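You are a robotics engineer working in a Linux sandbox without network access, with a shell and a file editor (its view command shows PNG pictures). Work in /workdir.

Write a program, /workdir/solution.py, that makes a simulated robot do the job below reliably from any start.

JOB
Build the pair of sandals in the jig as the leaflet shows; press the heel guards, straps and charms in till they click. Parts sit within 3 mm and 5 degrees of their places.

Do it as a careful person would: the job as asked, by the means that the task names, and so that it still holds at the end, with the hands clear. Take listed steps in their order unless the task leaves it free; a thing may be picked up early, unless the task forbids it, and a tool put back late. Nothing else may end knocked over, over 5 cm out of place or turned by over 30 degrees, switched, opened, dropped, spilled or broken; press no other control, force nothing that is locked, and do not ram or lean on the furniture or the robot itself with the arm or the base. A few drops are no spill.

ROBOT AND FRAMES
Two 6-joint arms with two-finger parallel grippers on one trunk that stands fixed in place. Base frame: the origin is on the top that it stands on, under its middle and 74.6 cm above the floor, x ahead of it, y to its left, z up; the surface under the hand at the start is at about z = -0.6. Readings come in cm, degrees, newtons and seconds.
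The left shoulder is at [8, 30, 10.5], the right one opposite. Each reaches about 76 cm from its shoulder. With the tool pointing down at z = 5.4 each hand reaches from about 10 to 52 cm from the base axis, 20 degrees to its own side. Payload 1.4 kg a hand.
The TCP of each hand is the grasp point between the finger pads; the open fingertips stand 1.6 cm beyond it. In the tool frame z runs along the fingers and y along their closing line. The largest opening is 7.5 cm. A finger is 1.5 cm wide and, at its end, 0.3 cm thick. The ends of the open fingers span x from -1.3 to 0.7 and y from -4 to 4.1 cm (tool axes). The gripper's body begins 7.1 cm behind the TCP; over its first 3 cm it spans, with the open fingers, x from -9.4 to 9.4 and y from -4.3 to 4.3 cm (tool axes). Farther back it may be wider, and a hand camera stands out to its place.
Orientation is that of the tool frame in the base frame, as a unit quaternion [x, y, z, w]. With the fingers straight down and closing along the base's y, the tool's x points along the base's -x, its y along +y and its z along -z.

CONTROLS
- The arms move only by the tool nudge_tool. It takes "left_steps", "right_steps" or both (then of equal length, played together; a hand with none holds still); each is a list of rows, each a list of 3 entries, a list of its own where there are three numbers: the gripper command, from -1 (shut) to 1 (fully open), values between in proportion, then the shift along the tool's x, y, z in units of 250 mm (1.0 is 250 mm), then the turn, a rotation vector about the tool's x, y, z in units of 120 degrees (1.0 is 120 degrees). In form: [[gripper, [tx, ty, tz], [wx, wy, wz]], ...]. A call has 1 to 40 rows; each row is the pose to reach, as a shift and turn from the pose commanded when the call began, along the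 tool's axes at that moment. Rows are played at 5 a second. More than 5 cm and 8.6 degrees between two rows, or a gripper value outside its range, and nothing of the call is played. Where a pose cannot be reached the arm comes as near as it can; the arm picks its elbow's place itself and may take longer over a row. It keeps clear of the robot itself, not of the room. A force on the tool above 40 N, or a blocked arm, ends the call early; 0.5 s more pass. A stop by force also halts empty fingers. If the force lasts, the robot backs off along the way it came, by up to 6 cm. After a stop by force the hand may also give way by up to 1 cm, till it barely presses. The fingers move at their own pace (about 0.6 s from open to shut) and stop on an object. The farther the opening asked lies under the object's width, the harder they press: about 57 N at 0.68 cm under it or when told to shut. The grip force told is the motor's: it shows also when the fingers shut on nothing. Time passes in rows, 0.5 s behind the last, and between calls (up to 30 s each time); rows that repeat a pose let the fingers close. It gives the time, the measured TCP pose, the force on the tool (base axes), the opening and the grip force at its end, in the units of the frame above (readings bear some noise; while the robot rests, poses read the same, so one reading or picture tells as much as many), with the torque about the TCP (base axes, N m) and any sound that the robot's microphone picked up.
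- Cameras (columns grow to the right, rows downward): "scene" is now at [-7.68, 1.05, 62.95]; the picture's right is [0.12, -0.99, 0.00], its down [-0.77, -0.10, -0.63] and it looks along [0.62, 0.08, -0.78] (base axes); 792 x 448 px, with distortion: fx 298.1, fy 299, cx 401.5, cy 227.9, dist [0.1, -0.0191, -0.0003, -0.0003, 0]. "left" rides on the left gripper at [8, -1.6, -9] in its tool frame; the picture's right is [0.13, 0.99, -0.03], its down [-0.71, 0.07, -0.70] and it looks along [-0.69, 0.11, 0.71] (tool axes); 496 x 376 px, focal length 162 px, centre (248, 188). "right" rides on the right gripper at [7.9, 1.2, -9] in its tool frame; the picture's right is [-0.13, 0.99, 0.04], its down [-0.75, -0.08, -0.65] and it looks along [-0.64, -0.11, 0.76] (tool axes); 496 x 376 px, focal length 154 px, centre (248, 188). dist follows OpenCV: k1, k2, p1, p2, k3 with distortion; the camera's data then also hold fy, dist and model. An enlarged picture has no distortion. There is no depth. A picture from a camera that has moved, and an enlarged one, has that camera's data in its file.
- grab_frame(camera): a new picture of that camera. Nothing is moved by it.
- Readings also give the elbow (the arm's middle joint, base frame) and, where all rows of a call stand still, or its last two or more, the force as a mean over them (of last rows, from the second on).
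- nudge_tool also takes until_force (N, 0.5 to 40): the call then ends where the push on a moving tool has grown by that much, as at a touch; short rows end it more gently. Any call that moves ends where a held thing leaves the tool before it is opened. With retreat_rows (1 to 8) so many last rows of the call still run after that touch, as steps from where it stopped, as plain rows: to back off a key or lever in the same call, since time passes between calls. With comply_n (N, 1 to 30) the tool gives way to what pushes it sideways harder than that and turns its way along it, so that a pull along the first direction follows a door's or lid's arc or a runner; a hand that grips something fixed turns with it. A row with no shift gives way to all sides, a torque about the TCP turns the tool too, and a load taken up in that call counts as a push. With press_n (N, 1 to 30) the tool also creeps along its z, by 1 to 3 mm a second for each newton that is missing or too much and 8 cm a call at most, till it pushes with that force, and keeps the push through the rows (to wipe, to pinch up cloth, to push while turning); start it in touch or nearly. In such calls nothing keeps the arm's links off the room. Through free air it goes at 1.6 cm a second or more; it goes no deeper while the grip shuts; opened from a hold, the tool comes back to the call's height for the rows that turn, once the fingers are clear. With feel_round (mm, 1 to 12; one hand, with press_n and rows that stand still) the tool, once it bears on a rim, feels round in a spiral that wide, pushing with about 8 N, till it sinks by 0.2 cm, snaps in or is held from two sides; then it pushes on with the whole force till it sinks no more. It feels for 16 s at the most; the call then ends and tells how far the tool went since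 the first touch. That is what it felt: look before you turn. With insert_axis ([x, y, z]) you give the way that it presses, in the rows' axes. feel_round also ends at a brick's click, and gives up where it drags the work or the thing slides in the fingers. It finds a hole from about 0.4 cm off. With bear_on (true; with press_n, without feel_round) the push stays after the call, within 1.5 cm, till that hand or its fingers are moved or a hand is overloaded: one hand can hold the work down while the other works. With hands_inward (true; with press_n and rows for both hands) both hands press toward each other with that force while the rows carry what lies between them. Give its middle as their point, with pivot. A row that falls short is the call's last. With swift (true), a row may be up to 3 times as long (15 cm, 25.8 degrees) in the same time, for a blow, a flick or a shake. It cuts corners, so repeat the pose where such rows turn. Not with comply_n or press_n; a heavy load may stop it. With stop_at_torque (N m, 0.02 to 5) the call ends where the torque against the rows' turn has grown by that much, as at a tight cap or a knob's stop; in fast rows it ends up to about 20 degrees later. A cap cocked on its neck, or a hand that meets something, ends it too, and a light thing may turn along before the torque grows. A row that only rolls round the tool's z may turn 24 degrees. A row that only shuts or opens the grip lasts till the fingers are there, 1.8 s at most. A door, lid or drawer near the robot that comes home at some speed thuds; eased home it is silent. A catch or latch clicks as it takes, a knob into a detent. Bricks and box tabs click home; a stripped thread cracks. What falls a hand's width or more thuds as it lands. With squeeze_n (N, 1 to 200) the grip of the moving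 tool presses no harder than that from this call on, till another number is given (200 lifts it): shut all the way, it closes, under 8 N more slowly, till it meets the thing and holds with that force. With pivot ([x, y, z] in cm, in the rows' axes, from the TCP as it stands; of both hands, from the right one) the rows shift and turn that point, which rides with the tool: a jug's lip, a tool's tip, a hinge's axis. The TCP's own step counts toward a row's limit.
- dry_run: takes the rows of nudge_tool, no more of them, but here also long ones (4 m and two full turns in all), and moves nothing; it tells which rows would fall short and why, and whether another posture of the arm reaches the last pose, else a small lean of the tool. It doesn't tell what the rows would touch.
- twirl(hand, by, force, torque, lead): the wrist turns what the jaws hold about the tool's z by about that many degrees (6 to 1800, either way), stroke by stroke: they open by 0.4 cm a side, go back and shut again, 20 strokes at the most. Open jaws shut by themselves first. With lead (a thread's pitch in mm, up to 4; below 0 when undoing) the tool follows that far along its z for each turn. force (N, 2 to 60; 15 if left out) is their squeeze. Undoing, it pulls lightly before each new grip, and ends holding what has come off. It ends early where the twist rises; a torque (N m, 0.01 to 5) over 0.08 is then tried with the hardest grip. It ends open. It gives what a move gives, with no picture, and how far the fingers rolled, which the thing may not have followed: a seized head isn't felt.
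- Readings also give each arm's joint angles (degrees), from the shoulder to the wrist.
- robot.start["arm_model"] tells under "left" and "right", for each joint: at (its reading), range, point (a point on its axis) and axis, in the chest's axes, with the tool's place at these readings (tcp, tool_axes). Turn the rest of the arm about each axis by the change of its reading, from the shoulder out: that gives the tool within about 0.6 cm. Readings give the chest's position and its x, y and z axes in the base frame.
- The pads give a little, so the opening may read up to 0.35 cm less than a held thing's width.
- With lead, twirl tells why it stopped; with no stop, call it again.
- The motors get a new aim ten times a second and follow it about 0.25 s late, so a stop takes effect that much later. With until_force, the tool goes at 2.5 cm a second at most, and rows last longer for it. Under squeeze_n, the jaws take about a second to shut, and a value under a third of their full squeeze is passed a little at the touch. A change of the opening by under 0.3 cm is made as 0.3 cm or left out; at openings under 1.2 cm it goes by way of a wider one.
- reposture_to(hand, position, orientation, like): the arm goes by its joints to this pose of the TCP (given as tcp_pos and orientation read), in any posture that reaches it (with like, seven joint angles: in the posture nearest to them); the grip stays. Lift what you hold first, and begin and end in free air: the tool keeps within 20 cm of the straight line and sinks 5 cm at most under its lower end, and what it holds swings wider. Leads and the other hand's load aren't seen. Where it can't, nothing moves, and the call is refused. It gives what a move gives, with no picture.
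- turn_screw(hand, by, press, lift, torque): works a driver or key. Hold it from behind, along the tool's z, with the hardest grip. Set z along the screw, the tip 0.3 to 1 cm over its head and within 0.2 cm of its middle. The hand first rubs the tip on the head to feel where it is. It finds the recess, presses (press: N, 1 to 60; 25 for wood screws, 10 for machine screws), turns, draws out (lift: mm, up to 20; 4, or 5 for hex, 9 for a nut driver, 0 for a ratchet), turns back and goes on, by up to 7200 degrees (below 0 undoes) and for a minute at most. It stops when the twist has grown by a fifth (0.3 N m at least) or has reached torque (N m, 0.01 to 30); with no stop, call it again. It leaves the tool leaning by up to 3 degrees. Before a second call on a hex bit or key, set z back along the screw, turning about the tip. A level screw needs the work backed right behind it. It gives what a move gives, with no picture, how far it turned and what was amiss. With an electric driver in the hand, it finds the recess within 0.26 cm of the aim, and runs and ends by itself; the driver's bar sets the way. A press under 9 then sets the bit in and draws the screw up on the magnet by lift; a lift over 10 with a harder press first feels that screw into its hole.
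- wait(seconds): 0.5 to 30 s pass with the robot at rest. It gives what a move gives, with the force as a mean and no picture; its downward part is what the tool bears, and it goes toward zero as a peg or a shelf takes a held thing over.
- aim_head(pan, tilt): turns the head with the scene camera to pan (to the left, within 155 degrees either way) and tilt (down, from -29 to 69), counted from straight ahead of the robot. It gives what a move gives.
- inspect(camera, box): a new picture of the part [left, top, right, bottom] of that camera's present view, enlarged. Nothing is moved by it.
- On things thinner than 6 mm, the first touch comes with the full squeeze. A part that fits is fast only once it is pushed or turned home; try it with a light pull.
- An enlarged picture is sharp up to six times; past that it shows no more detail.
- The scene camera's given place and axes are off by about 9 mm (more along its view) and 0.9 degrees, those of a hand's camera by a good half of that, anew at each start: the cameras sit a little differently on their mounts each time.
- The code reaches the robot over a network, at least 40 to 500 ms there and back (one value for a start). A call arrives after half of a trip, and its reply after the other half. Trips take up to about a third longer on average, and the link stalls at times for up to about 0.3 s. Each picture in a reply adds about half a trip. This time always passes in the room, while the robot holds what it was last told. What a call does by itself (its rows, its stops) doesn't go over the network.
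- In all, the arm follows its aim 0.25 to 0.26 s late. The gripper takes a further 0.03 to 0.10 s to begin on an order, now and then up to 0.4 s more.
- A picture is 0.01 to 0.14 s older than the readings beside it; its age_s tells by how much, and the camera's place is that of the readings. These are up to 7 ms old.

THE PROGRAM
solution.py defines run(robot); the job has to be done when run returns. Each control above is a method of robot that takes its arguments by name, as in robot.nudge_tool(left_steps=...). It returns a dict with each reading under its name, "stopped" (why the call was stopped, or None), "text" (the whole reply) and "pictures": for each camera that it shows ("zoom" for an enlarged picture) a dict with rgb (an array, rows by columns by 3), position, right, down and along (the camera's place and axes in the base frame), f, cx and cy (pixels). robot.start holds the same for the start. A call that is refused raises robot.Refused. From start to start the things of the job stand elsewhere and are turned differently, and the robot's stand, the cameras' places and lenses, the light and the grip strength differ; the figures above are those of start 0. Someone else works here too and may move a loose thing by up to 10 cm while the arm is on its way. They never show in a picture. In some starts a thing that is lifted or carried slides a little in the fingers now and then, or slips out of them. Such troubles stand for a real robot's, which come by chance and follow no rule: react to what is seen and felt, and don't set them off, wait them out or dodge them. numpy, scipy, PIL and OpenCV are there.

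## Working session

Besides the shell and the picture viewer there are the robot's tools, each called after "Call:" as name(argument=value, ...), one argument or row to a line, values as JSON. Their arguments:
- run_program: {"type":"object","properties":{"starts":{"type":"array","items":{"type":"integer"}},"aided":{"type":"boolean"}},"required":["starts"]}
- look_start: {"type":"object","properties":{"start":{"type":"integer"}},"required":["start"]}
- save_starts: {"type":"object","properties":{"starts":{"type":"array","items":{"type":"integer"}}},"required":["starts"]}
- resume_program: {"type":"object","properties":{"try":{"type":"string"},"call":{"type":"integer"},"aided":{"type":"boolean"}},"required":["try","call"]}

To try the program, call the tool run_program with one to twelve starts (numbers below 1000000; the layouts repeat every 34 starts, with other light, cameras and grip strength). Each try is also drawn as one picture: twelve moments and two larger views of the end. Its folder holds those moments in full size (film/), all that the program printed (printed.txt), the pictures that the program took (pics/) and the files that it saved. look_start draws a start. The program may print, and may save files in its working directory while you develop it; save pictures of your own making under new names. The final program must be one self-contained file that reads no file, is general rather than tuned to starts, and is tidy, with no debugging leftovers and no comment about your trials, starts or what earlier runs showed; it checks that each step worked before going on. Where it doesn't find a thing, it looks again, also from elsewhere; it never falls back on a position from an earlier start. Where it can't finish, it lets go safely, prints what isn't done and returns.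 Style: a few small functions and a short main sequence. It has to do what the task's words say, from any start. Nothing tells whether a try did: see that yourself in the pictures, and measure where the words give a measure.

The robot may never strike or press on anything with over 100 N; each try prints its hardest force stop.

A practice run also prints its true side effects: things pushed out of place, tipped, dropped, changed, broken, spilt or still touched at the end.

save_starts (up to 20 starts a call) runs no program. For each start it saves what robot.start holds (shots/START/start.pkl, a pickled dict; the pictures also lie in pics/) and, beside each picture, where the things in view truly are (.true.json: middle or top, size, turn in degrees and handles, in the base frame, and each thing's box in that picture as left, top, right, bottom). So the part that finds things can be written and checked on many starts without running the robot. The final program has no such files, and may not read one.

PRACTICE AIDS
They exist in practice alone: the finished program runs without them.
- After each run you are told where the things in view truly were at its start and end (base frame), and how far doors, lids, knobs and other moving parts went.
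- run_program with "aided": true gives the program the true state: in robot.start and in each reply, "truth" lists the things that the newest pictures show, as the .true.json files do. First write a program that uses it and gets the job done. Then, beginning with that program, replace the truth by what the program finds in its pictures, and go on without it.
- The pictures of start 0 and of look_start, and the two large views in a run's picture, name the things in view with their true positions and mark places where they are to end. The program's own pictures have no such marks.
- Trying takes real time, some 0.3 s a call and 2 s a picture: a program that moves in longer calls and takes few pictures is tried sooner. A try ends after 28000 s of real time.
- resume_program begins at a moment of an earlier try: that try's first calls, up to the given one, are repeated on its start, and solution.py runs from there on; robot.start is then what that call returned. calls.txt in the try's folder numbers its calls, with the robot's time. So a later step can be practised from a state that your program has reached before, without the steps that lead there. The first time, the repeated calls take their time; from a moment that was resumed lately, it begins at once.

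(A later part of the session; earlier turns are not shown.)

```bash
cd /workdir; cat src/5_* src/6_* src/1z_dev.py; cat devrun.py
```

```text
# ------------------------------------------------------------------ maps of the table

TABLE = np.array([(-60, -43), (60, 37)])  # its corners; walls stand at its left and far edges


class Chart:
    """A regular grid over part of the table; rows run along y."""

    def __init__(self, low, high, step):
        self.low, self.step = np.asarray(low, float), step
        self.shape = tuple(np.round((np.asarray(high) - low) / step).astype(int)[::-1] + 1)

    def cells(self, points):
        return (np.asarray(points)[..., :2] - self.low) / self.step

    def points(self, height=0.):
        y, x = np.indices(self.shape, 'f')
        return np.dstack([x * self.step + self.low[0], y * self.step + self.low[1], np.full_like(x, height)])

    def lookup(self, image, points):
        x, y = np.moveaxis(np.nan_to_num(self.cells(points)).round().astype(int), -1, 0)
        return image[y.clip(0, self.shape[0] - 1), x.clip(0, self.shape[1] - 1)]

    def paint(self, image, outline, value):
        cv2.fillPoly(image, [np.round(self.cells(outline) * 16).astype('int32')], float(value), shift=4)


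def stitch(tiles, focal=1200):
    """One large picture from enlarged ones that share their camera."""
    corners = np.array([(np.array([(0, 0), t['rgb'].shape[1::-1]]) - (t['cx'], t['cy'])) * focal / t['f'] for t in tiles])
    low = corners.min((0, 1))
    size = (corners.max((0, 1)) - low).astype(int).tolist()
    rgb = np.zeros((*size[::-1], 3), 'uint8')
    for tile, (first, _) in zip(tiles, corners):
        zoom = focal / tile['f']
        cv2.warpAffine(tile['rgb'], np.c_[zoom * np.eye(2), first - low + (zoom - 1) / 2], size, rgb, borderMode=cv2.BORDER_TRANSPARENT)
    return dict(tiles[0], rgb=rgb, f=focal, cx=-low[0], cy=-low[1])


def from_above(view, chart, height):
    """What the view shows on the level plane at this height, and where it shows anything."""
    pixels = view.project(chart.points(height)).astype('f')
    image = cv2.remap(view.rgb, pixels, None, cv2.INTER_LINEAR)
    return image.astype('f'), view.shows(pixels) & image.any(-1)


def match_outlines(view, chart, height, outlines, turns):
    """For each cell: how well level outlines at this height, centred there, lie on edges, and at which turn."""
    image, shown = from_above(view, chart, height)
    field = edge_field(cv2.GaussianBlur(image, (0, 0), .6)) * ndimage.binary_erosion(shown, iterations=3)
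    shape = [fft.next_fast_len(n + int(16 / chart.step)) for n in chart.shape]
    spectrum = fft.fft2(ndimage.gaussian_filter(field, .8).astype('F'), shape)
    corners = [o @ (1, 1j) for o in outlines]
    sides = [(a, b - a, int(abs(b - a) / chart.step * 2) + 1) for c in corners for a, b in zip(c, np.roll(c, -1))]
    samples = np.concatenate([a + span * (np.arange(n) + .5) / n for a, span, n in sides]) / chart.step
    normals = np.concatenate([np.full(n, -span ** 2 / abs(span) / n) for _, span, n in sides])
    best, best_turn = np.full(chart.shape, -1, 'f'), np.zeros(chart.shape, 'f')
    for angle in turns:
        way, template = np.exp(1j * np.radians(angle)), np.zeros(shape, 'F')
        at = samples * way
        np.add.at(template, (at.imag.round().astype(int), at.real.round().astype(int)), normals * way ** 2 / abs(normals).sum())
        score = fft.ifft2(spectrum * fft.fft2(template).conj()).real[:chart.shape[0], :chart.shape[1]]
        best_turn[score > best] = angle
        best = np.maximum(best, score)
    return best, best_turn


def peaks(chart, height, score, turns, count, apart):
    """The best matches that lie this far apart, as (score, pose)."""
    score, found = score.copy(), []
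    for _ in range(count):
        y, x = np.unravel_index(score.argmax(), score.shape)
        found.append((score[y, x], pose((*(chart.low + chart.step * np.array([x, y])), height)) @ turn('z', turns[y, x])))
        cv2.circle(score, (int(x), int(y)), int(apart / chart.step), -1, -1)
    return found


def find_jig(view):
    """The jig's pose in the frame that the view's camera is given in."""
    chart = Chart((10, -50), (66, 50), .35)
    fits = match_outlines(view, chart, .5, [PLATE, *POCKETS], np.arange(-150, -29, 3))
    score, T = peaks(chart, .5 - JIG_TOP, *fits, 1, 1)[0]
    return T, score


PLAN = Chart(*TABLE, .16)


def silhouette(view, points, height=.6):
    """Mask, on the plan of the table at this height, of what these points' hull hides in the view."""
    eye = view.T[:3, 3]
    flat = eye + (points - eye) * (eye[2] - height) / np.maximum(eye[2] - points[:, 2:], 1)
    mask = np.zeros(PLAN.shape, 'uint8')
    PLAN.paint(mask, cv2.convexHull(flat[:, :2].astype('f'))[:, 0], 1)
    return cv2.dilate(mask, np.ones((5, 5), 'uint8')) > 0


def not_table(balanced, shown):
    """Mask of the plan's cells that do not have the table's colour."""
    soft = cv2.GaussianBlur(balanced, (0, 0), 1.2)
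    colour, level = chroma(soft), soft.mean(-1)
    sample = shown & (abs(colour) > .07) & (level > .5)
    if not sample.any():
        return sample
    usual = np.median(colour.real[sample]) + 1j * np.median(colour.imag[sample])
    plain = (abs(colour - usual) < .05 + .2 * abs(usual)) & (level > .4 * np.median(level[sample]))
    return ndimage.binary_opening(shown & ~plain, iterations=2)


def thick_parts(mask, radius):
    """The portion of a mask on the plan that discs of this radius can cover."""
    core = ndimage.distance_transform_edt(mask) * PLAN.step > radius
    return ndimage.distance_transform_edt(~core) * PLAN.step < radius + .5 if core.any() else core


def likely_spots(part, balanced, allowed):
    """Points on the plan where a patch of the part's size and colour shows."""
    shade, sigma = tint(balanced, part.colour), part.mesh.size / 5 / PLAN.step
    if part.colour == 'white':
        field = edge_field(150 * cv2.GaussianBlur(balanced, (0, 0), .6)) * allowed
        busy = ndimage.gaussian_filter(abs(field), sigma) - abs(ndimage.gaussian_filter(field, sigma))
        likeness = 3 * busy * cv2.GaussianBlur(shade * allowed, (0, 0), sigma / 2)
    else:
        likeness = cv2.GaussianBlur(shade * allowed, (0, 0), sigma) - .8 * cv2.blur(shade, (int(7 * sigma),) * 2) * (part.kind != 'rack')
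    spots = peaks(PLAN, .6, likeness, 0 * likeness, 8, part.mesh.size / 2)
    return [T[:3, 3] for score, T in spots if score > max(.05, .3 * spots[0][0])]


def outline_poses(part, view, allowed):
    """For each good match of a long flat part's outline: both ways round that it may lie."""
    top, bottom = part.mesh.hull[:, 2].max(), part.mesh.hull[:, 2].min()
    chart = Chart(*TABLE, .3)
    score, turns = match_outlines(view, chart, top - bottom, part.outlines, np.arange(0, 360, 5))
    spots = peaks(chart, -bottom, score * PLAN.lookup(allowed, chart.points()), turns, 6, 5)
    return [T @ turn('z', [-2, 0, 2, 178, 180, 182]) for _, T in spots]


def lowered(mesh, T, eye, support):
    """The pose, slid along the line of sight till the shape rests on the support's height."""
    sight = unit(move(T, mesh.middle) - eye)
    steps = np.arange(-6, 6, .02)[:, None] * sight
    clearance = move(T, mesh.hull)[:, 2].min() + steps[:, 2] - Room.chart.lookup(support, move(T, mesh.middle) + steps)
    return pose(steps[np.argmax(clearance <= 0)]) @ T if clearance.min() <= 0 else T


def matches(part, view, pose_sets, support, reach, least):
    """Score and pose of the best fit from each set of poses."""
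    found = []
    for poses in pose_sets:
        middle = move(poses[0], part.mesh.middle)
        if view.shows(view.project(middle)) and all(norm((middle - at)[:2]) > 1.3 for at in (*BOLTS, *part.wrong_places)):
            poses = np.array([lowered(part.mesh, T, view.T[:3, 3], support) for T in poses])
            found.append(best_pose(part, poses, view.cropped(middle, 1.7 * part.mesh.size + 1), reach, (.5, .5, .1, 2, 2, 10), 2))
    return [(score, T) for score, T, _ in found if score > least]


def best_assignment(group, options):
    """One pose or None for each of these like parts, no two in the same place."""
    def worth(choice):
        places = [move(T, part.mesh.middle) for part, (_, T) in zip(group, choice) if T is not None]
        apart = all(norm(a - b) > 2.5 for a, b in itertools.combinations(places, 2))
        return sum(score for score, _ in choice) * apart
    return [T for _, T in max(itertools.product(*(found + [(.1, None)] for found in options)), key=worth)]


def find_parts(view, wanted, known, ground, covered, least=.4):
    """Looks for the wanted parts, the large ones first. Returns the mask of other things on the table."""
    image, shown = from_above(view, PLAN, .6)
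    balanced, heights, known = image / view.white.astype('f'), ground.copy(), list(known)
    shapes = [silhouette(view, move(thing.T, thing.mesh.hull)) for thing in known]
    foreign = not_table(balanced, shown) & ~covered
    for thing in known:
        stamp(heights, thing.mesh, thing.T)

    def kin(part):
        return -round(part.mesh.size), part.kind, part.colour

    def clutter():
        return ndimage.binary_fill_holes(foreign & ~np.any(shapes, 0))
    for _, group in itertools.groupby(sorted(wanted, key=kin), kin):
        group = list(group)
        part = group[0]
        allowed = shown & ~thick_parts(clutter(), 2.4 if part.mesh.size < 5 else 6)
        allowed &= ~np.any([shape & (thing.colour == part.colour) for thing, shape in zip(known, shapes)], 0)
        if part.outlines is None:
            spots = likely_spots(part, balanced, allowed & ~(covered & (part.colour in ('white', 'dark'))))
            sets, reach = [part.poses_at(spot, 8 + 30 / part.mesh.size) for spot in spots], .3 * part.mesh.size
        else:
            sets, reach = outline_poses(part, view, allowed & ~shapes[0]), .5
        support = heights if part.outlines is None and part.kind != 'rack' else 0 * heights
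        options = [matches(one, view, sets, support, reach, least) for one in group]
        log('options', part.name, [[round(float(s), 2) for s, _ in o] for o in options])  # DEV
        for one, T in zip(group, best_assignment(group, options)):
            one.T, one.seen_closely = T, False
            if T is not None:
                known.append(one)
                shapes.append(silhouette(view, move(T, one.mesh.hull)))
                stamp(heights, one.mesh, T)
    return clutter(), covered | ~shown


def clutter_heights(clutter):
    """Guesses the height of unknown things from their breadth; the broadest is the leaflet, which leans back."""
    inner = np.pad(clutter[6:-6, 6:-6], 6)
    labels, count = ndimage.label(ndimage.binary_opening(inner, iterations=3))
    radii = PLAN.step * np.array([0, *ndimage.maximum(ndimage.distance_transform_edt(labels), labels, np.arange(count) + 1)])
    leaflet = np.isin(labels, np.flatnonzero(np.bincount(labels.ravel()) * PLAN.step ** 2 > 400)) & (labels > 0)
    heights = np.where(radii > 2.2, 20, 1.5 * radii)[labels]
    slope = 2 + 1.3 * PLAN.step * np.maximum.accumulate(leaflet).cumsum(0)
    return np.where(slope > 2, slope, heights).astype('f')


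# ------------------------------------------------------------------ keeping clear

def box(low, high, step):
    """Points on a box's faces."""
    sides = [np.linspace(a, b, int((b - a) / step) + 2) for a, b in zip(low, high)]
    grid = np.stack(np.meshgrid(*sides), -1).reshape(-1, 3)
    return grid[((grid == low) | (grid == high)).any(1)]


BODY = np.vstack([box((-9.4, -4.6, -11), (1.5, 4.6, -7.1), 1.6), box((1.5, -3.3, -11), (9.6, 3.3, -7.3), 1.6),
                  box((-8.5, -4, -20), (0, 4, -11), 3)])
BODY_CORNERS = np.vstack([box((-9.4, -4.6, -11), (9.6, 4.6, -7.1), 6), box((-8.5, -4, -20), (0, 4, -19), 9)])
HAND_BALLS = np.array([(-3.8, 0, -6.1), (4, 0, -10)])
BASE_PLATE = rounded(8.6, 21.7, .2)


def bones(arm, q):
    """Points along the arm's links, from the shoulder to the hand."""
    frames = arm.base @ chain(q)
    local = {1: [(0, 0, 0), (0, 0, 9), (0, 0, 18)], 2: [(0, 0, 0), (-6, 0, 3), (-6, 0, 10), (-6, 0, 17)], 3: [(0, 0, 0)], 5: [(0, 0, 0)]}
    return np.concatenate([move(frames[..., j, :, :], points) for j, points in local.items()], -2)


class Room:
    """The height of all that stands on the table, widened for fingers, hands and links."""
    chart = Chart((-72, -60), (72, 48), .2)

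    def __init__(self, heights):
        self.fine = cv2.dilate(heights, cv2.getStructuringElement(cv2.MORPH_CROSS, (3, 3)))
        self.wide = cv2.dilate(heights, cv2.getStructuringElement(cv2.MORPH_ELLIPSE, (9, 9)))
        self.vast = cv2.dilate(heights, np.ones((51, 51), 'uint8'))

    def headroom(self, heights, points):
        return (points[..., 2] - self.chart.lookup(heights, points)).min(-1)

    def in_sight(self, eye, point):
        """Whether nothing but the point's close surroundings hides it."""
        ray = point + unit(eye - point)[..., None, :] * np.arange(1.5, 12, .4)[:, None]
        return self.headroom(self.fine, ray) > 0


def stamp(heights, mesh, T):
    """Raises the height map by a shape."""
    triangles = move(T, mesh.tri)
    triangles = triangles[np.cross(triangles[:, 1] - triangles[:, 0], triangles[:, 2] - triangles[:, 0])[:, 2] > 1e-5]
    low = np.maximum(Room.chart.cells(triangles.min((0, 1))).astype(int) - 1, 0)
    area = heights[low[1]:low[1] + int(5 * mesh.size) + 4, low[0]:low[0] + int(5 * mesh.size) + 4]
    layer, tops = np.zeros_like(area), triangles[..., 2].max(1)
    for k in np.argsort(tops) if area.size else []:
        Room.chart.paint(layer, triangles[k, :, :2] - low * Room.chart.step, tops[k])
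    for floor in mesh.floors:
        Room.chart.paint(layer, move(T, floor)[:, :2] - low * Room.chart.step, move(T, floor)[:, 2].max())
    np.maximum(area, layer, out=area)


def bare_table(stand):
    """Height map of the walls, the jig with its bolts and the arms' base plates."""
    x, y, _ = np.moveaxis(Room.chart.points(), -1, 0)
    heights = np.where((x < TABLE[0, 0] - 4) | (y > TABLE[1, 1]), 99, 0).astype('f')
    for outline, height in [(PLATE, JIG_TOP), *((pocket, POCKET_FLOOR) for pocket in POCKETS)]:
        Room.chart.paint(heights, outline, height)
    for side, bolt in zip((-1, 1), BOLTS):
        Room.chart.paint(heights, circle(.6, 12, bolt[:2]), .65)
        Room.chart.paint(heights, move(stand, ring(BASE_PLATE + (6, 30 * side), 0)), 1.3)
    Room.chart.paint(heights, move(stand, ring(circle(6), 0)), 3)
    return heights


def distance(a, b):
    """The least distance between two sets of points."""
    return norm(a[..., None, :] - b[..., None, :, :], axis=-1).min((-1, -2))


def shoulder_gap(T, arm, q, body=7.3, camera=2.2):
    """How far a hand at T, taken as a ball for its body and one for its camera, keeps from an arm's foot and shoulder."""
    foot = move(arm.base, [(0, 0, -8), (0, 0, -4.2), (0, 5.5, -10), (0, -5.5, -10)])
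    upper_arm = move(arm.base @ chain(q)[..., 1, :, :], np.outer((0, 4, 8, 12), (0, 0, 1)))
    balls = (move(T, [(-3.8, 0, -6.1)]), body), (move(T, [(7.9, 1.3, -10.2), (7.9, -1.3, -10.2)]), camera)
    return np.min([distance(centres, post) - radius - 4.2 for centres, radius in balls for post in (foot, upper_arm)], 0)


def arm_is_clear(arm, q, room, margin=.7):
    """Whether the links clear the room, and the arm clears the trunk, the other arm and its own shoulder."""
    other, T, read = arm.other, arm.place(q), q - arm.terms[2]
    links, hand = bones(arm, q), move(T, BODY_CORNERS)
    trunk = move(arm.stand, np.linspace((0, 0, 0), (-7, 0, 60), 13))
    other_hand = move(other.place(other.home), HAND_BALLS)
    others = np.vstack([bones(other, other.home), trunk, other_hand])
    wrist = move(inv(arm.base), links[..., -1:, :])[..., 0, :2]
    plate = norm((abs(move(inv(arm.base @ lift(-10.5)), hand)) - (4.5, 11, 1.5)).clip(0), axis=-1).min(-1)
    spare = [arm.leeway(q) - 1, norm(wrist, axis=-1) - 5.5, plate - 1.5, room.headroom(room.vast, links[..., 1:, :]) - 4,
             distance(links, others) - 11.5, distance(hand, others[2:]) - 6.5, distance(move(T, HAND_BALLS), other_hand) - 16.5,
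             shoulder_gap(T, other, other.home) - .3, shoulder_gap(T, arm, q, 6.4, 3.4), shoulder_gap(arm.place(read), arm, read)]
    return np.min(spare + [abs(q - barred).max(-1) - 6 for barred in arm.barred], 0) > margin


def joint_path(postures, stride):
    """Postures from the first through all others, so spaced that the tool moves at most `stride` cm between them."""
    path = [postures[:1]]
    for a, b in zip(postures, postures[1:]):
        T = forward(np.linspace(a, b, 21))
        fastest = max(norm(gap(T[:-1], T[1:]).reshape(-1, 2, 3) / [[1], [1.8]], axis=2).max(), abs(b - a).max() / 50)
        path.append(np.linspace(a, b, int(np.ceil(20 * fastest / stride)) + 1)[1:])
    return np.vstack(path)


def detours(start, goal):
    """Postures by which a route might lead, the shortest ways first."""
    def vias(q):
        tucked = [np.array([q[0], *middle, 0, q[5]]) for middle in ((-10, 110, 75), (-15, 85, 80))]
        return [[q - (0, back, 0, 0, 0, 0)] for back in (0, 5, 10, 16, 24)] + [[t] for t in tucked] + [[q - (0, 6, 0, 0, 0, 0), t] for t in tucked]
    ways = [np.array([start, *a, *b[::-1], goal]) for a in vias(start) for b in vias(goal)]
    yield from sorted(ways, key=lambda way: norm(np.diff(way, axis=0) * (1, 1, .8, .5, .4, .3), axis=1).sum())
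    for _ in range(150):
        yield np.array([start, *(np.array([start, goal]) + RANDOM.normal((0, -10, 0, -5, 0, 0), 14, (2, 6))), goal])


def plan_route(arm, goal, room, load=np.zeros((0, 3))):
    """A joint path on which the hand and its load gain height quickly and pass well over everything."""
    points = np.vstack([BODY, finger_points(max(arm.width, arm.opening))[::3], load])
    for way in detours(arm.q, goal):
        path = joint_path(way, 1.2)
        T = arm.place(path)
        travelled = np.r_[0, norm(np.diff(T[:, :2, 3], axis=0), axis=1).cumsum()]
        free = room.headroom(room.wide, move(T, points))
        needed = np.minimum(2.5, np.minimum(free[0] + .4 * travelled, free[-1] + .4 * (travelled[-1] - travelled)))
        clear = arm_is_clear(arm, path, room, 0)
        if (free > np.minimum(needed, 2.8) - .3).all() and clear[clear.argmax():].all() and clear[:8].any():
            return way
    raise Trouble('no clear way for the %s arm' % arm.side)


def travel(arm, goal, room, load=np.zeros((0, 3))):
    way = plan_route(arm, goal, room, load)
    path = joint_path(np.vstack([arm.command, arm.commands(way[1:])]), 3.2 if len(load) else 4.3)
    arm.play(np.vstack([path[1:], path[-1:]]))


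def park(arm, room, swing=0):
    """Raises the arm out of the scene camera's view and the other arm's way."""
    for turned, shoulder in itertools.product(sorted(range(-60, 61, 10), key=lambda a: abs(a - swing)), (-30, -18, -5, 5)):
        q = np.array([turned, shoulder, 55 - .8 * shoulder, 75, 0, 0])
        if arm_is_clear(arm, q, room) and room.headroom(room.wide, move(arm.place(q), np.vstack([BODY, (0, 0, TIP)]))) > 2:
            arm.home = q
            return travel(arm, q, room) if abs(arm.q - q).max() > 5 else None
    raise Trouble('no room to park the %s arm' % arm.side)


def natural(arm, point, lean, twist):
    """Tool orientations at a point: leaning outward from the arm's base, and twisted about the tool's axis."""
    radial = point - arm.base[:3, 3]
    return turn('z', np.degrees(np.arctan2(radial[1], radial[0]))) @ turn('y', 180. - lean) @ turn('z', twist)


def viewpoints(arm, point, size, room):
    """Postures from which the hand's camera sees the point well, with their costs."""
    spots = np.array([(1.5, 0, 7), (3, 0, 10), (-3, 0, 9), (-6, 0, 14)]) * (1, 1, 1 + size / 50)
    lean, twist, spot = (a.ravel() for a in np.meshgrid(np.arange(0, 46, 15.), np.arange(-90, 91, 30.), np.arange(4)))
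    R = natural(arm, point, lean, twist)
    T = pose(point - (R[:, :3, :3] @ spots[spot, :, None])[..., 0], R)
    q = arm.joints(T)
    good = arm.leeway(q) > 3
    T, q, cost = T[good], q[good], (lean / 20 + abs(twist) / 90 + spot)[good]
    good = arm_is_clear(arm, q, room) & (room.headroom(room.wide, move(T, np.vstack([BODY, finger_points(WIDEST)]))) > 1.5)
    return q[good], (cost + 4 * ~room.in_sight((T @ arm.mount)[:, :3, 3], point))[good]
NOTE, LAST, COUNT = [''], [None, None], [0, 0, 0.]  # DEV
def log(*a):  # DEV
    np.set_printoptions(precision=2, suppress=True, linewidth=250)  # DEV
    with open('log.txt', 'a') as f: print('%d %.0fs' % (COUNT[1], COUNT[2]), *[round(float(x), 2) if isinstance(x, (float, np.floating)) else x for x in a], file=f)  # DEV
def snap(view, thing, T, blockers=None, squash=None):  # DEV
    import pickle, os  # DEV
    os.makedirs('snaps', exist_ok=True); COUNT[0] += 1; v = copy.copy(view); v.blurs = {}; v.rgb = cv2.imencode('.png', view.rgb)[1]  # DEV
    pickle.dump(dict(view=v, name=thing.name, guess=thing.T, squash=squash, T=T, blockers=None if blockers is None else blockers.astype('f'), tool=LAST[1].tool, width=LAST[1].width, truth=LAST[0].get('truth')), open('snaps/%04d.pkl' % COUNT[1], 'wb'))  # DEV
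def snap_plan(bench, view):  # DEV
    import pickle  # DEV
    im = np.ascontiguousarray(np.clip(from_above(view, PLAN, .6)[0] / view.white * 170, 0, 255).astype('uint8')[..., ::-1]); u = Room.chart.lookup(bench.clutter, PLAN.points())  # DEV
    im[u > 0] = im[u > 0] * .6 + np.where(u[u > 0, None] > 8, (0, 60, 100), (100, 0, 100))  # DEV
    for p in bench.things(): cv2.polylines(im, [PLAN.cells(p.outline).round().astype('int32')], 1, (255, 255, 0))  # DEV
    cv2.imwrite('plan%04d.png' % COUNT[1], im[::-1]); v = copy.copy(view); v.blurs = {}; v.rgb = cv2.imencode('.jpg', view.rgb, [1, 97])[1]  # DEV
    pickle.dump(dict(view=v, q=[a.q for a in bench.arms], stand=bench.stand, T={p.name: p.T for p in bench.things()}), open('plan%04d.pkl' % COUNT[1], 'wb'))  # DEV
"""dev wrapper: counts calls, pickles checkpoints; RESUME=(folder,call) continues from one"""
import re,pickle,sys,traceback,time
import sandals
from sandals import *
class Counted:
    def __init__(s,robot):s.r=robot;s.start=robot.start;s.Refused=robot.Refused
    def __getattr__(s,n):
        f=getattr(s.r,n)
        def g(**k):
            COUNT[1]+=1
            r=f(**k);COUNT[2]=r.get('time_s',COUNT[2])
            if n in('nudge_tool','wait'):
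                odd=[l for l in r['text'].split('\n') if not re.match(r'(left|right)(_tcp|_orien|_contact|_torque|_grip|_joint|_elbow|_mean| joints allow)|chest|head pan|time_s|stops so far',l)]
                if odd:log('   TEXT',' | '.join(odd)[:200])
            return r
        return g
def save(bench):
    R=bench.robot;bench.robot=None;keepers=[(a.robot,a.reply) for a in bench.arms]
    for a in bench.arms:a.robot=None;a.reply={k:v for k,v in a.reply.items() if k!='pictures'}
    M=[(p,p.mesh) for p in [bench.rack]+bench.parts]
    for p,m in M:p.mesh=None
    import gzip
    with gzip.open('ck%04d.pkl'%COUNT[1],'wb',1) as f:pickle.dump(bench,f)
    for p,m in M:p.mesh=m
    bench.robot=R
    for a in bench.arms:a.robot=R
def loadck(folder,call):
    import gzip;f='/workdir/runs/%s/ck%04d.pkl'%(folder,call)
    try:bench=pickle.load(gzip.open(f))
    except gzip.BadGzipFile:bench=pickle.load(open(f,'rb'))
    rack,parts=make_parts()
    for p,n in zip([bench.rack]+bench.parts,[rack]+parts):
        p.mesh,p.seat,p.entry,p.rests=n.mesh,n.seat,n.entry,n.rests
        for k,v in n.__dict__.items():p.__dict__.setdefault(k,v)
    return bench
LIMIT=[1e9]
class Budget(Exception):pass
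def go(robot,resume=None,last=18,then=None):
    sandals.print=lambda *a,**k:print(*a,**k) if k else None
    robot=Counted(robot);t0=time.time()
    if resume:
        bench=loadck(*resume);bench.robot=robot;COUNT[1]=resume[1]
        if not hasattr(bench,'scene_camera'):
            import glob;v=pickle.load(open(sorted(glob.glob('/workdir/runs/02*_start7/plan00*.pkl'))[-1],'rb'))['view'];bench.scene_camera=v.T,v.white
        for a in bench.arms:a.robot=robot;a.__dict__.setdefault('barred',[]);a.clicked=False
        for p in bench.things()[1:]:p.T=nearest_seat(p) if p.placed else p.T
    else:
        bench=Bench(robot);bench.prepare()
    for n in 'advance','make_fast','examine':
        def w(b,p,f=getattr(sandals,n),n=n):
            if n!='make_fast' and COUNT[1]>LIMIT[0]:raise Budget()
            if n!='examine':save(b)
            return f(b,p)
        setattr(sandals,n,w)
    try:
        for part in bench.parts*(not resume):
            if part.T is None or (part.kind=='charm' or not last) and not part.seen_closely:
                try:LIMIT[0]=COUNT[1]+150;persist(bench,sandals.examine,part,lambda:part.seen_closely)
                except (Trouble,Budget) as e:log('GAVE UP',e)
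        if not resume:
            pickle.dump((bench.stand,{p.name:p.T for p in [bench.rack]+bench.parts},bench.clutter.astype('f2')),open('layout.pkl','wb'))
        for part in (bench.parts[:last] if isinstance(last,int) else [bench.parts[i] for i in last]):
            if part.placed or not part.host.placed:continue
            log('==',part.name,'real %.0f cpu %.0f'%(time.time()-t0,time.process_time()))
            try:LIMIT[0]=COUNT[1]+400;persist(bench,sandals.advance,part,lambda:part.placed)
            except (Trouble,Budget) as e:log('GAVE UP',e)
        log('ALL DONE')
        if then:then(bench)
    except Trouble as e:log('GAVE UP',e);print('gave up',e)
    except Exception:log('CRASH',traceback.format_exc());print('crash')
    save(bench)
    for a in bench.arms:park(a,bench.room())
    overview(robot,bench.stand) if 0 else None
```

```bash
cd /workdir; cat src/4_*; cat src/2_*
```

```text
# ------------------------------------------------------------------ the arms

LINKS = [('z', (0, 0, 0)), ('y', (2, 0, 0)), ('y', (0, 0, 26.4)), ('y', (-6, 0, 24.5)), ('x', (0, 0, 7.4)), ('z', (0, 0, 0))]
TOOL = pose((4.4, 0, 16.63))
LIMITS = np.array([(-145, 145), (-88, 118), (24, 175), (-88, 88), (-88, 88), (-118, 118)])
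FRICTION = np.array([.25, .7, -.55, .55, .55, .4])  # how far each joint trails its command, signed for dithering
STIFFNESS = np.array([2.44, 2.44, 2.44, .305, .305, .305])  # N cm per square degree
WIDEST, TIP = 7.5, 1.6
# A finger's cross-sections: z, back and front x, inner and outer y
FINGER = np.array([(TIP, -.5, .65, .005, .2), (-1.1, -3, .65, .08, .68), (-3, -5, .65, .2, 1.5), (-5.2, -8.5, .65, .28, 2.55)])


def chain(q):
    """Frames of the six joints and of the tool, in the arm's own frame."""
    frames = [np.eye(4)]
    for j, (axis, offset) in enumerate(LINKS):
        frames.append(frames[-1] @ pose(offset) @ turn(axis, q[..., j]))
    return np.stack(frames[1:] + [frames[-1] @ TOOL], -3)


def forward(q):
    return chain(q)[..., -1, :, :]


def inverse(T):
    """Joint angles for tool poses in the arm's own frame; NaN where out of reach."""
    wrist = (T @ inv(TOOL))[..., :3, 3]
    q1 = np.arctan2(wrist[..., 1], wrist[..., 0])
    R = turn('z', -np.degrees(q1)) @ T
    pitch = (np.arctan2(R[..., 0, 2], R[..., 2, 2]) + np.pi / 4) % (2 * np.pi) - np.pi / 4
    x, z = norm(wrist[..., :2], axis=-1) - 2 - 7.4 * np.sin(pitch), wrist[..., 2] - 7.4 * np.cos(pitch)
    upper, fore = 26.4, np.hypot(6, 24.5)
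    cos = (x * x + z * z - upper ** 2 - fore ** 2) / (2 * upper * fore)
    bend = np.arccos(np.where(abs(cos) < 1, cos, np.nan))
    q2 = np.arctan2(x, z) - np.arctan2(fore * np.sin(bend), upper + fore * np.cos(bend))
    q3 = bend + np.arctan2(6, 24.5)
    q5, q6 = -np.arcsin(np.clip(R[..., 1, 2], -1, 1)), np.arctan2(R[..., 1, 0], R[..., 1, 1])
    return np.degrees(np.stack([q1, q2, q3, pitch - q2 - q3, q5, q6], -1))


def leeway(q):
    """Degrees to the nearest joint limit; those of a nearly straight elbow add little reach and count less."""
    return np.nan_to_num(np.minimum((q - LIMITS[:, 0]) / (1, 1, 3, 1, 1, 1), LIMITS[:, 1] - q).min(-1), nan=-99)


def jacobian(q):
    """How the tool shifts and turns with each joint."""
    places = forward(q + np.r_[np.zeros((1, 6)), .01 * np.eye(6)])
    return gap(places[0], places[1:]).T / .01


def gravity_loads(q):
    """Rough moments of the arm's weight about its joints."""
    frames = chain(q)
    places, axes = frames[..., :6, :3, 3], np.stack([frames[..., j, :3, 'xyz'.index(a)] for j, (a, _) in enumerate(LINKS)], -2)
    masses = np.array([0, .6, 1.1, .75, .65, .8])
    centres = np.concatenate([places[..., :5, :], move(frames[..., 5, :, :], [(0, 0, 8.8)])], -2)
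    levers = np.einsum('jk,...kx->...jx', np.triu(np.ones((6, 6))) * masses, centres) - masses[::-1].cumsum()[::-1, None] * places
    return (np.cross(levers, (0, 0, -.1)) * axes).sum(-1)


def finger_rings(width, side):
    return [np.array([(x, side * (y + width / 2), z) for x, y in ((back, inner), (front, inner), (front, outer), (back, outer))])
            for z, back, front, inner, outer in FINGER]


def finger_triangles(width):
    return np.vstack([loft(*finger_rings(width, side)) for side in (-1, 1)])


def finger_points(width):
    """Points on both fingers, for one opening or many."""
    points = []
    for z in TIP - np.array([0, .25, .5, .8, 1.2, 1.8, 2.7, 3.6, 4.6, 5.7, 6.8]):
        back, front, inner, outer = (np.interp(-z, -FINGER[:, 0], column) for column in FINGER.T[1:])
        points += itertools.product(np.linspace(back, front, 5), (-outer, -inner, inner, outer), [z])
    return points + np.sign(points) * (0, .5, 0) * np.asarray(width)[..., None, None]


class Arm:
    """One arm: what its motors read (`read`), where its joints truly are (`q`), and its moves."""

    # Calibration terms: base pose, camera mount, joint offsets, and the joints' sag and play under load
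    USUAL = np.array([[0] * 6, [0] * 6, [0] * 6, [.02, .04, .02, .2, .22, .2], [.14, .33, .15, .1, .11, .14]])
    SPREAD = np.array([[1.5, 1.5, 1.5, 1, 1.5, 2], [.45, .45, .8, .5, .5, .5], [1e-3, 1, 1.5, 2, 2, 2],
                       [.01, .02, .06, .15, .15, .1], [.05, .12, .05, .08, .05, .05]])

    def __init__(self, robot, side, stand):
        self.robot, self.side, self.stand, self.other = robot, side, stand, None
        self.mounting = pose((6, 30 if side == 'left' else -30, 10.5))
        self.picture = robot.start['pictures'][side]
        self.given_base, self.given_mount = stand @ self.mounting, inv(self.tool_reading(robot.start)) @ inv(self.mounting) @ camera_pose(self.picture)
        self.sightings, self.touches, self.bias, self.opening, self.white = [], [], np.zeros(6), WIDEST, np.full(3, 150.)
        self.load, self.grasp, self.span, self.clicked, self.barred = None, None, None, False, []
        self.use(self.USUAL)
        self.take_readings(robot.start)
        self.synchronise()
        self.home = self.q

    def use(self, terms):
        self.terms, self.base = terms, nudged(self.given_base, terms[0])
        self.mount = self.given_mount @ nudged(np.eye(4), terms[1])

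    def errors(self, read, drive=0.):
        loads = gravity_loads(read) - np.degrees(STIFFNESS) / 100 * drive
        return self.terms[2] + self.terms[3] * loads + self.terms[4] * np.tanh(loads / (.27, .2, .35, .08, .14, .18))

    def tool_reading(self, reply):
        R = Rotation.from_quat(reply[self.side + '_orientation']).as_matrix()
        return inv(self.mounting) @ pose(reply[self.side + '_tcp_pos'], R)

    def take_readings(self, reply):
        """Blends the joint readings with the tool's finer position reading."""
        a, sign = reply[self.side + '_joint angles'], -1 if self.side == 'left' else 1
        read = np.array([sign * a[0], a[1], a[3], a[4], sign * (a[5] - 90), sign * a[6]])
        slopes, miss = jacobian(read), gap(forward(read), self.tool_reading(reply))
        trust = slopes.T / np.array([.015, .015, .015, .08, .08, .08]) ** 2
        self.read = read + np.linalg.solve(np.eye(6) / .04 ** 2 + trust @ slopes, trust @ miss)
        self.reply, self.width = reply, reply[self.side + '_grip_width']

    def synchronise(self):
        """Commands the present pose outright, so that the next rows start from a known command."""
        self.command = self.read
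        for back in (0, .5, 2):
            target = self.read.clip(LIMITS[:, 0] + back, LIMITS[:, 1] - back) - (0, 0, back, 0, 0, 0)
            T = self.mounting @ forward(target)
            try:
                self.take_readings(self.robot.reposture_to(
                    hand=self.side, position=T[:3, 3].tolist(), like=self.reply[self.side + '_joint angles'],
                    orientation=Rotation.from_matrix(T[:3, :3]).as_quat().tolist()))
            except self.robot.Refused:
                continue
            self.command = target
            return

    @property
    def q(self):
        return self.read + self.errors(self.read, self.command - self.read)

    @property
    def tool(self):
        return self.place(self.q)

    def place(self, q):
        return self.base @ forward(q)

    def joints(self, T):
        return inverse(inv(self.base) @ T)

    def leeway(self, q):
        return leeway(q - self.terms[2])

    def calibrate(self):
        """Fits the arm's errors to all sightings and touches of the jig."""
        read, drive, seen = (np.array(column) for column in zip(*self.sightings))

        def misses(x):
            self.use(x.reshape(5, 6) * self.SPREAD + self.USUAL)
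            placed = self.place(read + self.errors(read, drive)) @ self.mount @ seen
            felt = [move(self.place(at + self.errors(at, push)), finger_points(0))[:, 2].min() - JIG_TOP for at, push in self.touches]
            return np.r_[(gap(np.eye(4), placed) / [.05, .05, .05, .12, .12, .12]).ravel(), np.array(felt) / .015, x]
        best = least_squares(misses, ((self.terms - self.USUAL) / self.SPREAD).ravel(), loss='soft_l1', f_scale=2.5, max_nfev=20)
        misses(best.x)
        return best.fun[:6 * len(read)].reshape(-1, 6)  # DEV

    def rows(self, commands):
        steps = inv(forward(self.command)) @ forward(commands)
        return {self.side + '_steps': [[self.opening / 3.75 - 1, (s[:3, 3] / 25).tolist(), (w / 120).tolist()] for s, w in zip(steps, angles(steps))]}

    def play(self, commands, **options):
        for first in range(0, len(commands), 24):
            part = np.array(commands[first:first + 24])
            self.take_readings(self.robot.nudge_tool(**self.rows(part), **options))
            self.command = part[-1]
            self.clicked |= any(sound in self.reply['text'] for sound in ('snap', 'click'))
            if self.reply['stopped'] or 'short' in self.reply['text']:
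                why = self.reply['stopped'] or 'the arm fell short'
                log('STOP', self.reply['stopped'], self.reply['text'][:0], self.read, part[-1])  # DEV
                if not self.reply['stopped']:
                    self.barred.append(self.command + self.errors(self.command))
                for arm in self, self.other:  # a stop resets the commands of both
                    arm.take_readings(self.reply)
                    arm.synchronise()
                if 'squeeze_n' not in options:
                    raise Trouble(why)

    def commands(self, path):
        return path - self.errors(path - self.terms[2]) + self.bias

    def shake(self, path, strengths, extra=0., **options):
        """Follows the tool poses while all joints shake, by so many times their friction, and then stands still."""
        q = self.joints(path)
        if self.leeway(q).min() < 0:
            raise Trouble('the %s arm cannot reach there' % self.side)
        commands = self.commands(q) + extra
        shakes = np.outer(strengths * (-1) ** np.arange(len(path)), FRICTION)
        self.play(np.vstack([commands + shakes, commands[-1:]]), **options)

    def glide(self, goal, settle=0, stride=.8, extra=0.):
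        """Moves the tool straight to the goal; a fading shake of `settle` rows more takes out the joints' friction."""
        start = self.tool
        step = gap(start, goal)
        count = int(max(norm(step[:3]), norm(step[3:]) / 3) / stride) + 2
        shares = np.r_[np.linspace(0, 1, count + 1)[1:], np.ones(settle)]
        path = np.array([nudged(start, share * step) for share in shares])
        self.shake(path, np.r_[np.full(count, 2.5), np.linspace(2.8, 1, settle)], extra)

    def settle(self, goal, tolerance, points=((0, 0, TIP),)):
        """Glides to the goal till these points of the tool lie within the tolerance of their places."""
        for _ in range(4):
            self.glide(goal, 10)
            self.bias = (self.bias + .25 * (self.joints(goal) - self.q).clip(-.4, .4)).clip(-.35, .35)
            miss = norm((move(self.tool, points) - move(goal, points)) * (1, 1, .6), axis=1).max()
            log('  settle', miss, gap(goal, self.tool))  # DEV
            if miss < tolerance:
                break
        return miss

    def rise(self, height):
        """Goes straight up, as far as the arm can."""
        goals = pose(np.outer(np.linspace(height, .2, 8), (0, 0, 1))) @ self.tool
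        self.glide(goals[np.argmax(self.leeway(self.joints(goals)) > 1)], 1, .5)

    def give(self, T, point):
        """How far the joints give for each newton with which a point that rides with the tool presses down."""
        force, lever = -self.base[2, :3], self.base[:3, :3].T @ (point - T[:3, 3])
        return jacobian(self.joints(T)).T @ np.r_[force, np.radians(np.cross(lever, force))] / STIFFNESS

    def stir(self, T, point, reach, twist):
        """Presses lightly with the point while the tool circles round the pose and turns to and fro."""
        phase = np.linspace(0, 1, 22)
        size, way = abs(np.sin(np.pi * phase)) ** .5, np.exp(4j * np.pi * phase)
        steps = np.c_[reach * way.real, reach * way.imag, np.zeros((22, 3)), twist * np.sin(6 * np.pi * phase)] * size[:, None]
        self.shake(np.array([nudged(T, step) for step in steps]), np.full(22, 2.8), 3 * self.give(T, point))

    def push(self, T, point, forces):
        """Presses straight down with the point, with these forces one after the other."""
        self.shake(np.array([T] * len(forces)), np.full(len(forces), 2.), np.outer(forces, self.give(T, point)))

    def touch_down(self, T, level):
        """Lowers the fingers from the pose till they touch a surface near this level. Returns the surface's height."""
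        T = lift(level - .2 - move(T, finger_points(self.width))[:, 2].min()) @ T
        self.glide(T, 2, .4)
        self.push(T, move(T, (0, 0, TIP)), np.array([1, 2, 3, 3, 3, 3]))
        return move(self.tool, finger_points(self.width))[:, 2].min()

    def grip(self, opening, squeeze=200):
        self.opening = np.clip(opening, 0, WIDEST)
        self.play([self.command] * 3, squeeze_n=squeeze)

    def view(self, point, size):
        """An enlarged picture of the ball of this size around the point."""
        camera = self.tool @ self.mount
        reply = self.robot.inspect(camera=self.side, box=zoom_box(View(self.picture, camera), point, size, 31))
        LAST[:] = reply, self  # DEV
        return View(reply['pictures']['zoom'], camera, self.white)


# ------------------------------------------------------------------ the jig and the parts (right foot)

JIG_TOP, POCKET_FLOOR, SOLE_HEIGHT = .98, .37, 2.09
POCKET = smooth(np.array([
    (-.2, -8.65), (1.45, -8.4), (2.75, -7.12), (3.12, -5.05), (3.35, -2.03), (3.58, .98), (3.6, 4.01), (3.01, 6.46),
    (1.53, 8.13), (-.4, 8.58), (-2.18, 7.96), (-3.24, 6.32), (-3.55, 3.97), (-3.48, 1.01), (-3.26, -1.99),
    (-3.06, -5), (-2.75, -6.99), (-1.76, -8.24)]), 54)
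SOLE, HEEL, ROUND_AT, SQUARE_AT = grow(POCKET, -.11), (0, -5.65), (0, -5.42), (0, 3.18)
RECESS_DEPTH, WELL_DEPTH = .5, 1.29
TOE = np.array([(2.53, 6.1), (2.13, 6.81), (1.53, 7.43), (.815, 7.84), (-.1, 8.02), (-1.05, 7.9), (-1.88, 7.48), (-2.53, 6.63)])
STRAP_SLOT = np.array([(2.53, 1.33), (2.93, 1.33), (2.93, 5.43), (2.53, 5.43)])
GUARD_SLOT = np.vstack([arc(2.52, 186.7, 353.3, 11, HEEL), arc(2.15, 352.2, 187.8, 11, HEEL)])
FLANK = np.vstack([GUARD_SLOT[11], (2.53, -1.45), STRAP_SLOT])
RECESS = np.vstack([FLANK, TOE, mirror(FLANK), GUARD_SLOT[:11]])
BED = grow(np.vstack([FLANK[1], TOE, FLANK[1] * (-1, 1), GUARD_SLOT[:10:-1]]), -.075)
LETTERS = {'left': [(-.36, -6.15), (.4, -6.15), (.4, -5.86), (0, -5.86), (0, -4.22), (-.36, -4.22)],
           'right': [(-.45, -6.15), (-.1, -6.15), (-.1, -5.3), (.1, -5.3), (.1, -6.15), (.47, -6.15), (.47, -4.4), (.3, -4.22), (-.45, -4.22)]}
PLATE, BOLTS = rounded(21, 21, .5), np.array([(-11.65, 0, 0), (11.65, 0, 0)])
POCKETS = POCKET + (5, 0), mirror(POCKET + (5, 0))
JIG = Mesh([prism(PLATE, POCKET_FLOOR, JIG_TOP), prism(PLATE, 0, POCKET_FLOOR - .001),
            *(cavity(o, POCKET_FLOOR, JIG_TOP) for o in POCKETS)], .5, lambda p: abs(p[:, 2] - POCKET_FLOOR + .001) > 1e-4)
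BED_HEIGHT, CUSHION_HEIGHT, GUARD_HEIGHT, STRAP_HEIGHT, RACK_HEIGHT, HEAD, PEG = .85, .7, 3.56, 4.56, 1.29, .8, .6
ROUND, SQUARE = circle(1.484, 24), rounded(3.37, 2.97, .78)
RACK_HOLES = [(3.6 * k - 9, 0) for k in range(6)]


def sole_mesh(flip):
    def shown(points):
        on_floor = [cv2.pointPolygonTest(flip(BED).astype('f'), point[:2], True) > -.2 for point in points]
        return (abs(points[:, 2] + WELL_DEPTH + .001) > 1e-4) & (on_floor | (abs(points[:, 2] + RECESS_DEPTH) > 1e-4))
    wells = [cavity(o, -WELL_DEPTH, -RECESS_DEPTH) for o in (circle(1.555, 20, ROUND_AT), rounded(3.49, 3.12, .86) + SQUARE_AT)]
    slots = [cavity(grow(o, -.002), -WELL_DEPTH - .001, -RECESS_DEPTH) for o in (STRAP_SLOT, mirror(STRAP_SLOT), GUARD_SLOT)]
    layers = [prism(flip(SOLE), -WELL_DEPTH, 0), prism(flip(SOLE), -SOLE_HEIGHT, -WELL_DEPTH - .001)]
    return Mesh([*layers, cavity(flip(RECESS), -RECESS_DEPTH, 0), *wells, *slots], .25, shown, [ring(flip(RECESS), -RECESS_DEPTH)])


def footbed_mesh(flip, letter):
    return Mesh([prism(flip(BED), 0, BED_HEIGHT), cavity(np.array(letter), BED_HEIGHT - .005, BED_HEIGHT)], .25)


def guard_mesh():
    section = np.array([(2.215, GUARD_HEIGHT), (2.485, GUARD_HEIGHT), (2.485, 0), (2.215, 0)])
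    return Mesh([loft(*[np.c_[np.outer(section[:, 0], way), section[:, 1]] for way in arc(1, 190.2, 349.8, 13)])], .15)


def strap_mesh():
    ways = np.vstack([(1, 0), arc(1, 0, 90, 7)])
    half = np.vstack([(2.92, 1.24), ways[1:] * (2, 1.96) + (.92, STRAP_HEIGHT - 1.96)])
    outer = np.vstack([half, mirror(half)])
    inner = outer - .36 * np.vstack([ways, mirror(ways)])
    band = loft(*[np.array([(o[0], -2.8, o[1]), (o[0], 2.8, o[1]), (i[0], 2.8, i[1]), (i[0], -2.8, i[1])]) for o, i in zip(outer, inner)])
    tabs = [prism(rounded(.33, 3.98, .01, 2) + (x, .4), 0, 1.241) for x in (-2.735, 2.735)]
    holes = [cavity(circle(.265, 12, (0, y)), STRAP_HEIGHT - .005, STRAP_HEIGHT) for y in (-1.9, 0, 1.9)]
    return Mesh([band, *tabs, *holes], .2, lambda p: abs(p[:, 2] - 1.241) > 1e-4)


def rack_mesh():
    holes = [cavity(circle(.255, 12, at), RACK_HEIGHT - .005, RACK_HEIGHT) for at in RACK_HOLES]
    return Mesh([prism(rounded(21.94, 2.8, .03, 2), 0, RACK_HEIGHT), *holes], .2)


def charm_mesh(outline):
    peg = loft(ring(circle(.138, 12), -PEG), ring(circle(.24, 12), .19 - PEG), ring(circle(.24, 12), .001))
    return Mesh([prism(outline, 0, HEAD), peg], .08, lambda p: abs(p[:, 2] - .001) > 1e-4)


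def both_halves(half):
    """A closed outline from its right half, which runs from the heel end to the toe end."""
    return np.vstack([half, mirror(half[1:-1])])


def five_times(half):
    """A five-fold outline from half a sector, which runs from a notch to the point at the toe end."""
    sector = np.vstack([half, mirror(half[1:-1])])
    return np.vstack([sector @ turn('z', 72 * k)[:2, :2].T for k in range(5)])


CHARMS = {
    'cloud': both_halves(np.array([(0, -.49), (.621, -.49), (.81, -.396), (.896, -.195), (.898, -.02), (.697, .195), (.487, .226),
                                   (.435, .454), (.221, .616), (0, .659)])),
    'ball': circle(.78, 24),
    'star': five_times(np.array([(.309, .425), (.077, .842), (0, .878)])),
    'diamond': rounded(1.37, 1.37, .195, 3) @ turn('z', 45)[:2, :2],
    'heart': both_halves(np.array([(0, -.773), (.086, -.69), (.742, .021), (.819, .256), (.745, .524), (.52, .7), (.226, .703), (0, .531)])),
    'flower': five_times(np.array([(.323, .446), (.293, .632), (.169, .764), (0, .815)]))}


def stable_rests(mesh, symmetry):
    """Directions, in a shape's own frame, that may point down while it lies at rest."""
    planes = ConvexHull(mesh.hull).equations
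    normals, depths = planes[:, :3], -planes @ (*mesh.centre_of_mass, 1)
    feet = mesh.centre_of_mass + normals * depths[:, None]
    stable = ((feet @ normals.T + planes[:, 3]).max(1) < .02) & (depths < 2.2 * depths.min() + .1)
    rests = []
    for normal in normals[stable][np.argsort(depths[stable])]:
        if all((symmetry[:, :3, :3] @ normal @ rest).max() < .9 for rest in rests):
            rests.append(normal)
    return rests


def steadiness(mesh, rest):
    """By how many degrees a shape can be tipped before it falls off this rest."""
    points = move(righted(rest), mesh.hull - mesh.centre_of_mass)
    foot = points[points[:, 2] < points[:, 2].min() + .003 * mesh.size]
    return np.degrees(np.arctan2((foot[:, :2] @ circle(1).T).max(0).min(), -foot[0, 2]))


def orientations(rests, symmetry, step):
    """Turns that lay a shape on each of these rests at all headings, leaving out look-alikes."""
    turns = []
    for rest in rests:
        alike = (symmetry[:, :3, :3] @ rest @ rest > .999).sum()
        turns += list(turn('z', np.arange(0, 360 / alike, step)) @ righted(rest))
    return np.array(turns)


def folds(count):
    return turn('z', np.arange(count) * 360 / count)


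class Part:
    """A thing on the table. Its place is `seat` in the frame of its `host`, which it enters by `entry` cm."""

    def __init__(self, name, kind, mesh, colour, symmetry=folds(1), host=None, seat=None, entry=0., outlines=None):
        self.name, self.kind, self.mesh, self.colour, self.symmetry = name, kind, mesh, colour, symmetry
        self.host, self.seat, self.entry, self.outlines = host, seat, entry, outlines
        self.rests = stable_rests(mesh, symmetry) if kind in ('guard', 'strap', 'charm') else [np.array([0, 0, -1.])]
        self.T, self.last_place, self.wrong_places, self.sights, self.failed_holds, self.presses = None, np.zeros(3), [], [], [], 0
        self.placed = self.clicked = self.confirmed = self.seen_closely = self.turned_over = False

    @property
    def middle(self):
        return move(self.T, self.mesh.middle)

    @property
    def seats(self):
        """Its place as it may be turned there, all looking alike."""
        return self.host.T @ self.seat @ self.symmetry

    @property
    def outline(self):
        """The ground that it covers."""
        return cv2.convexHull(move(self.T, self.mesh.hull)[:, :2].astype('f'))[:, 0]

    def distance_to(self, points):
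        """From the ground that it covers to the nearest of the points; below 0 for one inside."""
        outline = self.outline
        return -max(cv2.pointPolygonTest(outline, (float(p[0]), float(p[1])), True) for p in points)

    def lose(self):
        self.last_place = self.middle * (1, 1, 0)
        self.wrong_places = [] if self.confirmed else self.wrong_places + [self.last_place]
        self.T, self.confirmed, self.seen_closely = None, False, False

    def look_alike(self, T, like):
        """Of the poses that look the same as T, the one that is turned least from `like`."""
        return T @ self.symmetry[norm(angles(inv(like) @ T @ self.symmetry), axis=1).argmin()]

    def poses_at(self, point, step, rests=None):
        """All the ways it may lie with its middle at the point."""
        return pose(point) @ orientations(rests or self.rests, self.symmetry, step) @ pose(-self.mesh.middle)


def make_parts():
    """The rack, and the parts in the order of the leaflet."""
    jig = Part('jig', 'jig', JIG, 'dark')
    jig.T, jig.placed = np.eye(4), True
    feet = [('left', mirror, -5, 'orange', [('cloud', 'white', 1), ('ball', 'blue', 24), ('star', 'yellow', 5)]),
            ('right', np.array, 5, 'teal', [('diamond', 'green', 4), ('heart', 'red', 1), ('flower', 'purple', 5)])]
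    either_end = np.array([np.eye(4), lift(GUARD_HEIGHT) @ turn('y', 180)])
    either_face = np.array([np.eye(4), lift(CUSHION_HEIGHT) @ turn('y', 180)])
    parts = []
    for foot, flip, x, colour, charms in feet:
        sole = Part(foot + ' sole', 'sole', sole_mesh(flip), 'white', folds(1), jig, pose((x, 0, POCKET_FLOOR + SOLE_HEIGHT)), .6,
                    [flip(SOLE), flip(RECESS)])
        strap = Part(colour + ' strap', 'strap', strap_mesh(), colour, folds(1), sole, pose((0, 2.98, -1.24)), 1.24)
        parts += [sole, strap,
                  Part(colour + ' heel guard', 'guard', guard_mesh(), colour, either_end, sole, pose((0, -5.63, -1.26)), 1.26),
                  Part(foot + ' footbed', 'footbed', footbed_mesh(flip, LETTERS[foot]), 'cream', folds(1), sole, lift(-RECESS_DEPTH),
                       RECESS_DEPTH, [flip(BED)])]
        for name, outline, shade, count, at in ('round', ROUND, 'blue', 24, ROUND_AT), ('square', SQUARE, 'pink', 2, SQUARE_AT):
            parts.append(Part('%s %s cushion' % (foot, name), 'cushion', Mesh([prism(outline, 0, CUSHION_HEIGHT)], .12), shade,
                              (folds(count)[:, None] @ either_face).reshape(-1, 4, 4), sole, pose((*at, .05 - WELL_DEPTH)), .75))
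        for y, (name, shade, count) in zip((-1.9, 0, 1.9), charms):
            parts.append(Part('%s %s charm' % (shade, name), 'charm', charm_mesh(CHARMS[name]), shade, folds(count), strap,
                              pose((0, y, STRAP_HEIGHT)), PEG))
    parts.sort(key=lambda part: ('sole', 'cushion', 'footbed', 'guard', 'strap', 'charm').index(part.kind))
    return Part('rack', 'rack', rack_mesh(), 'dark', folds(2)), parts
```

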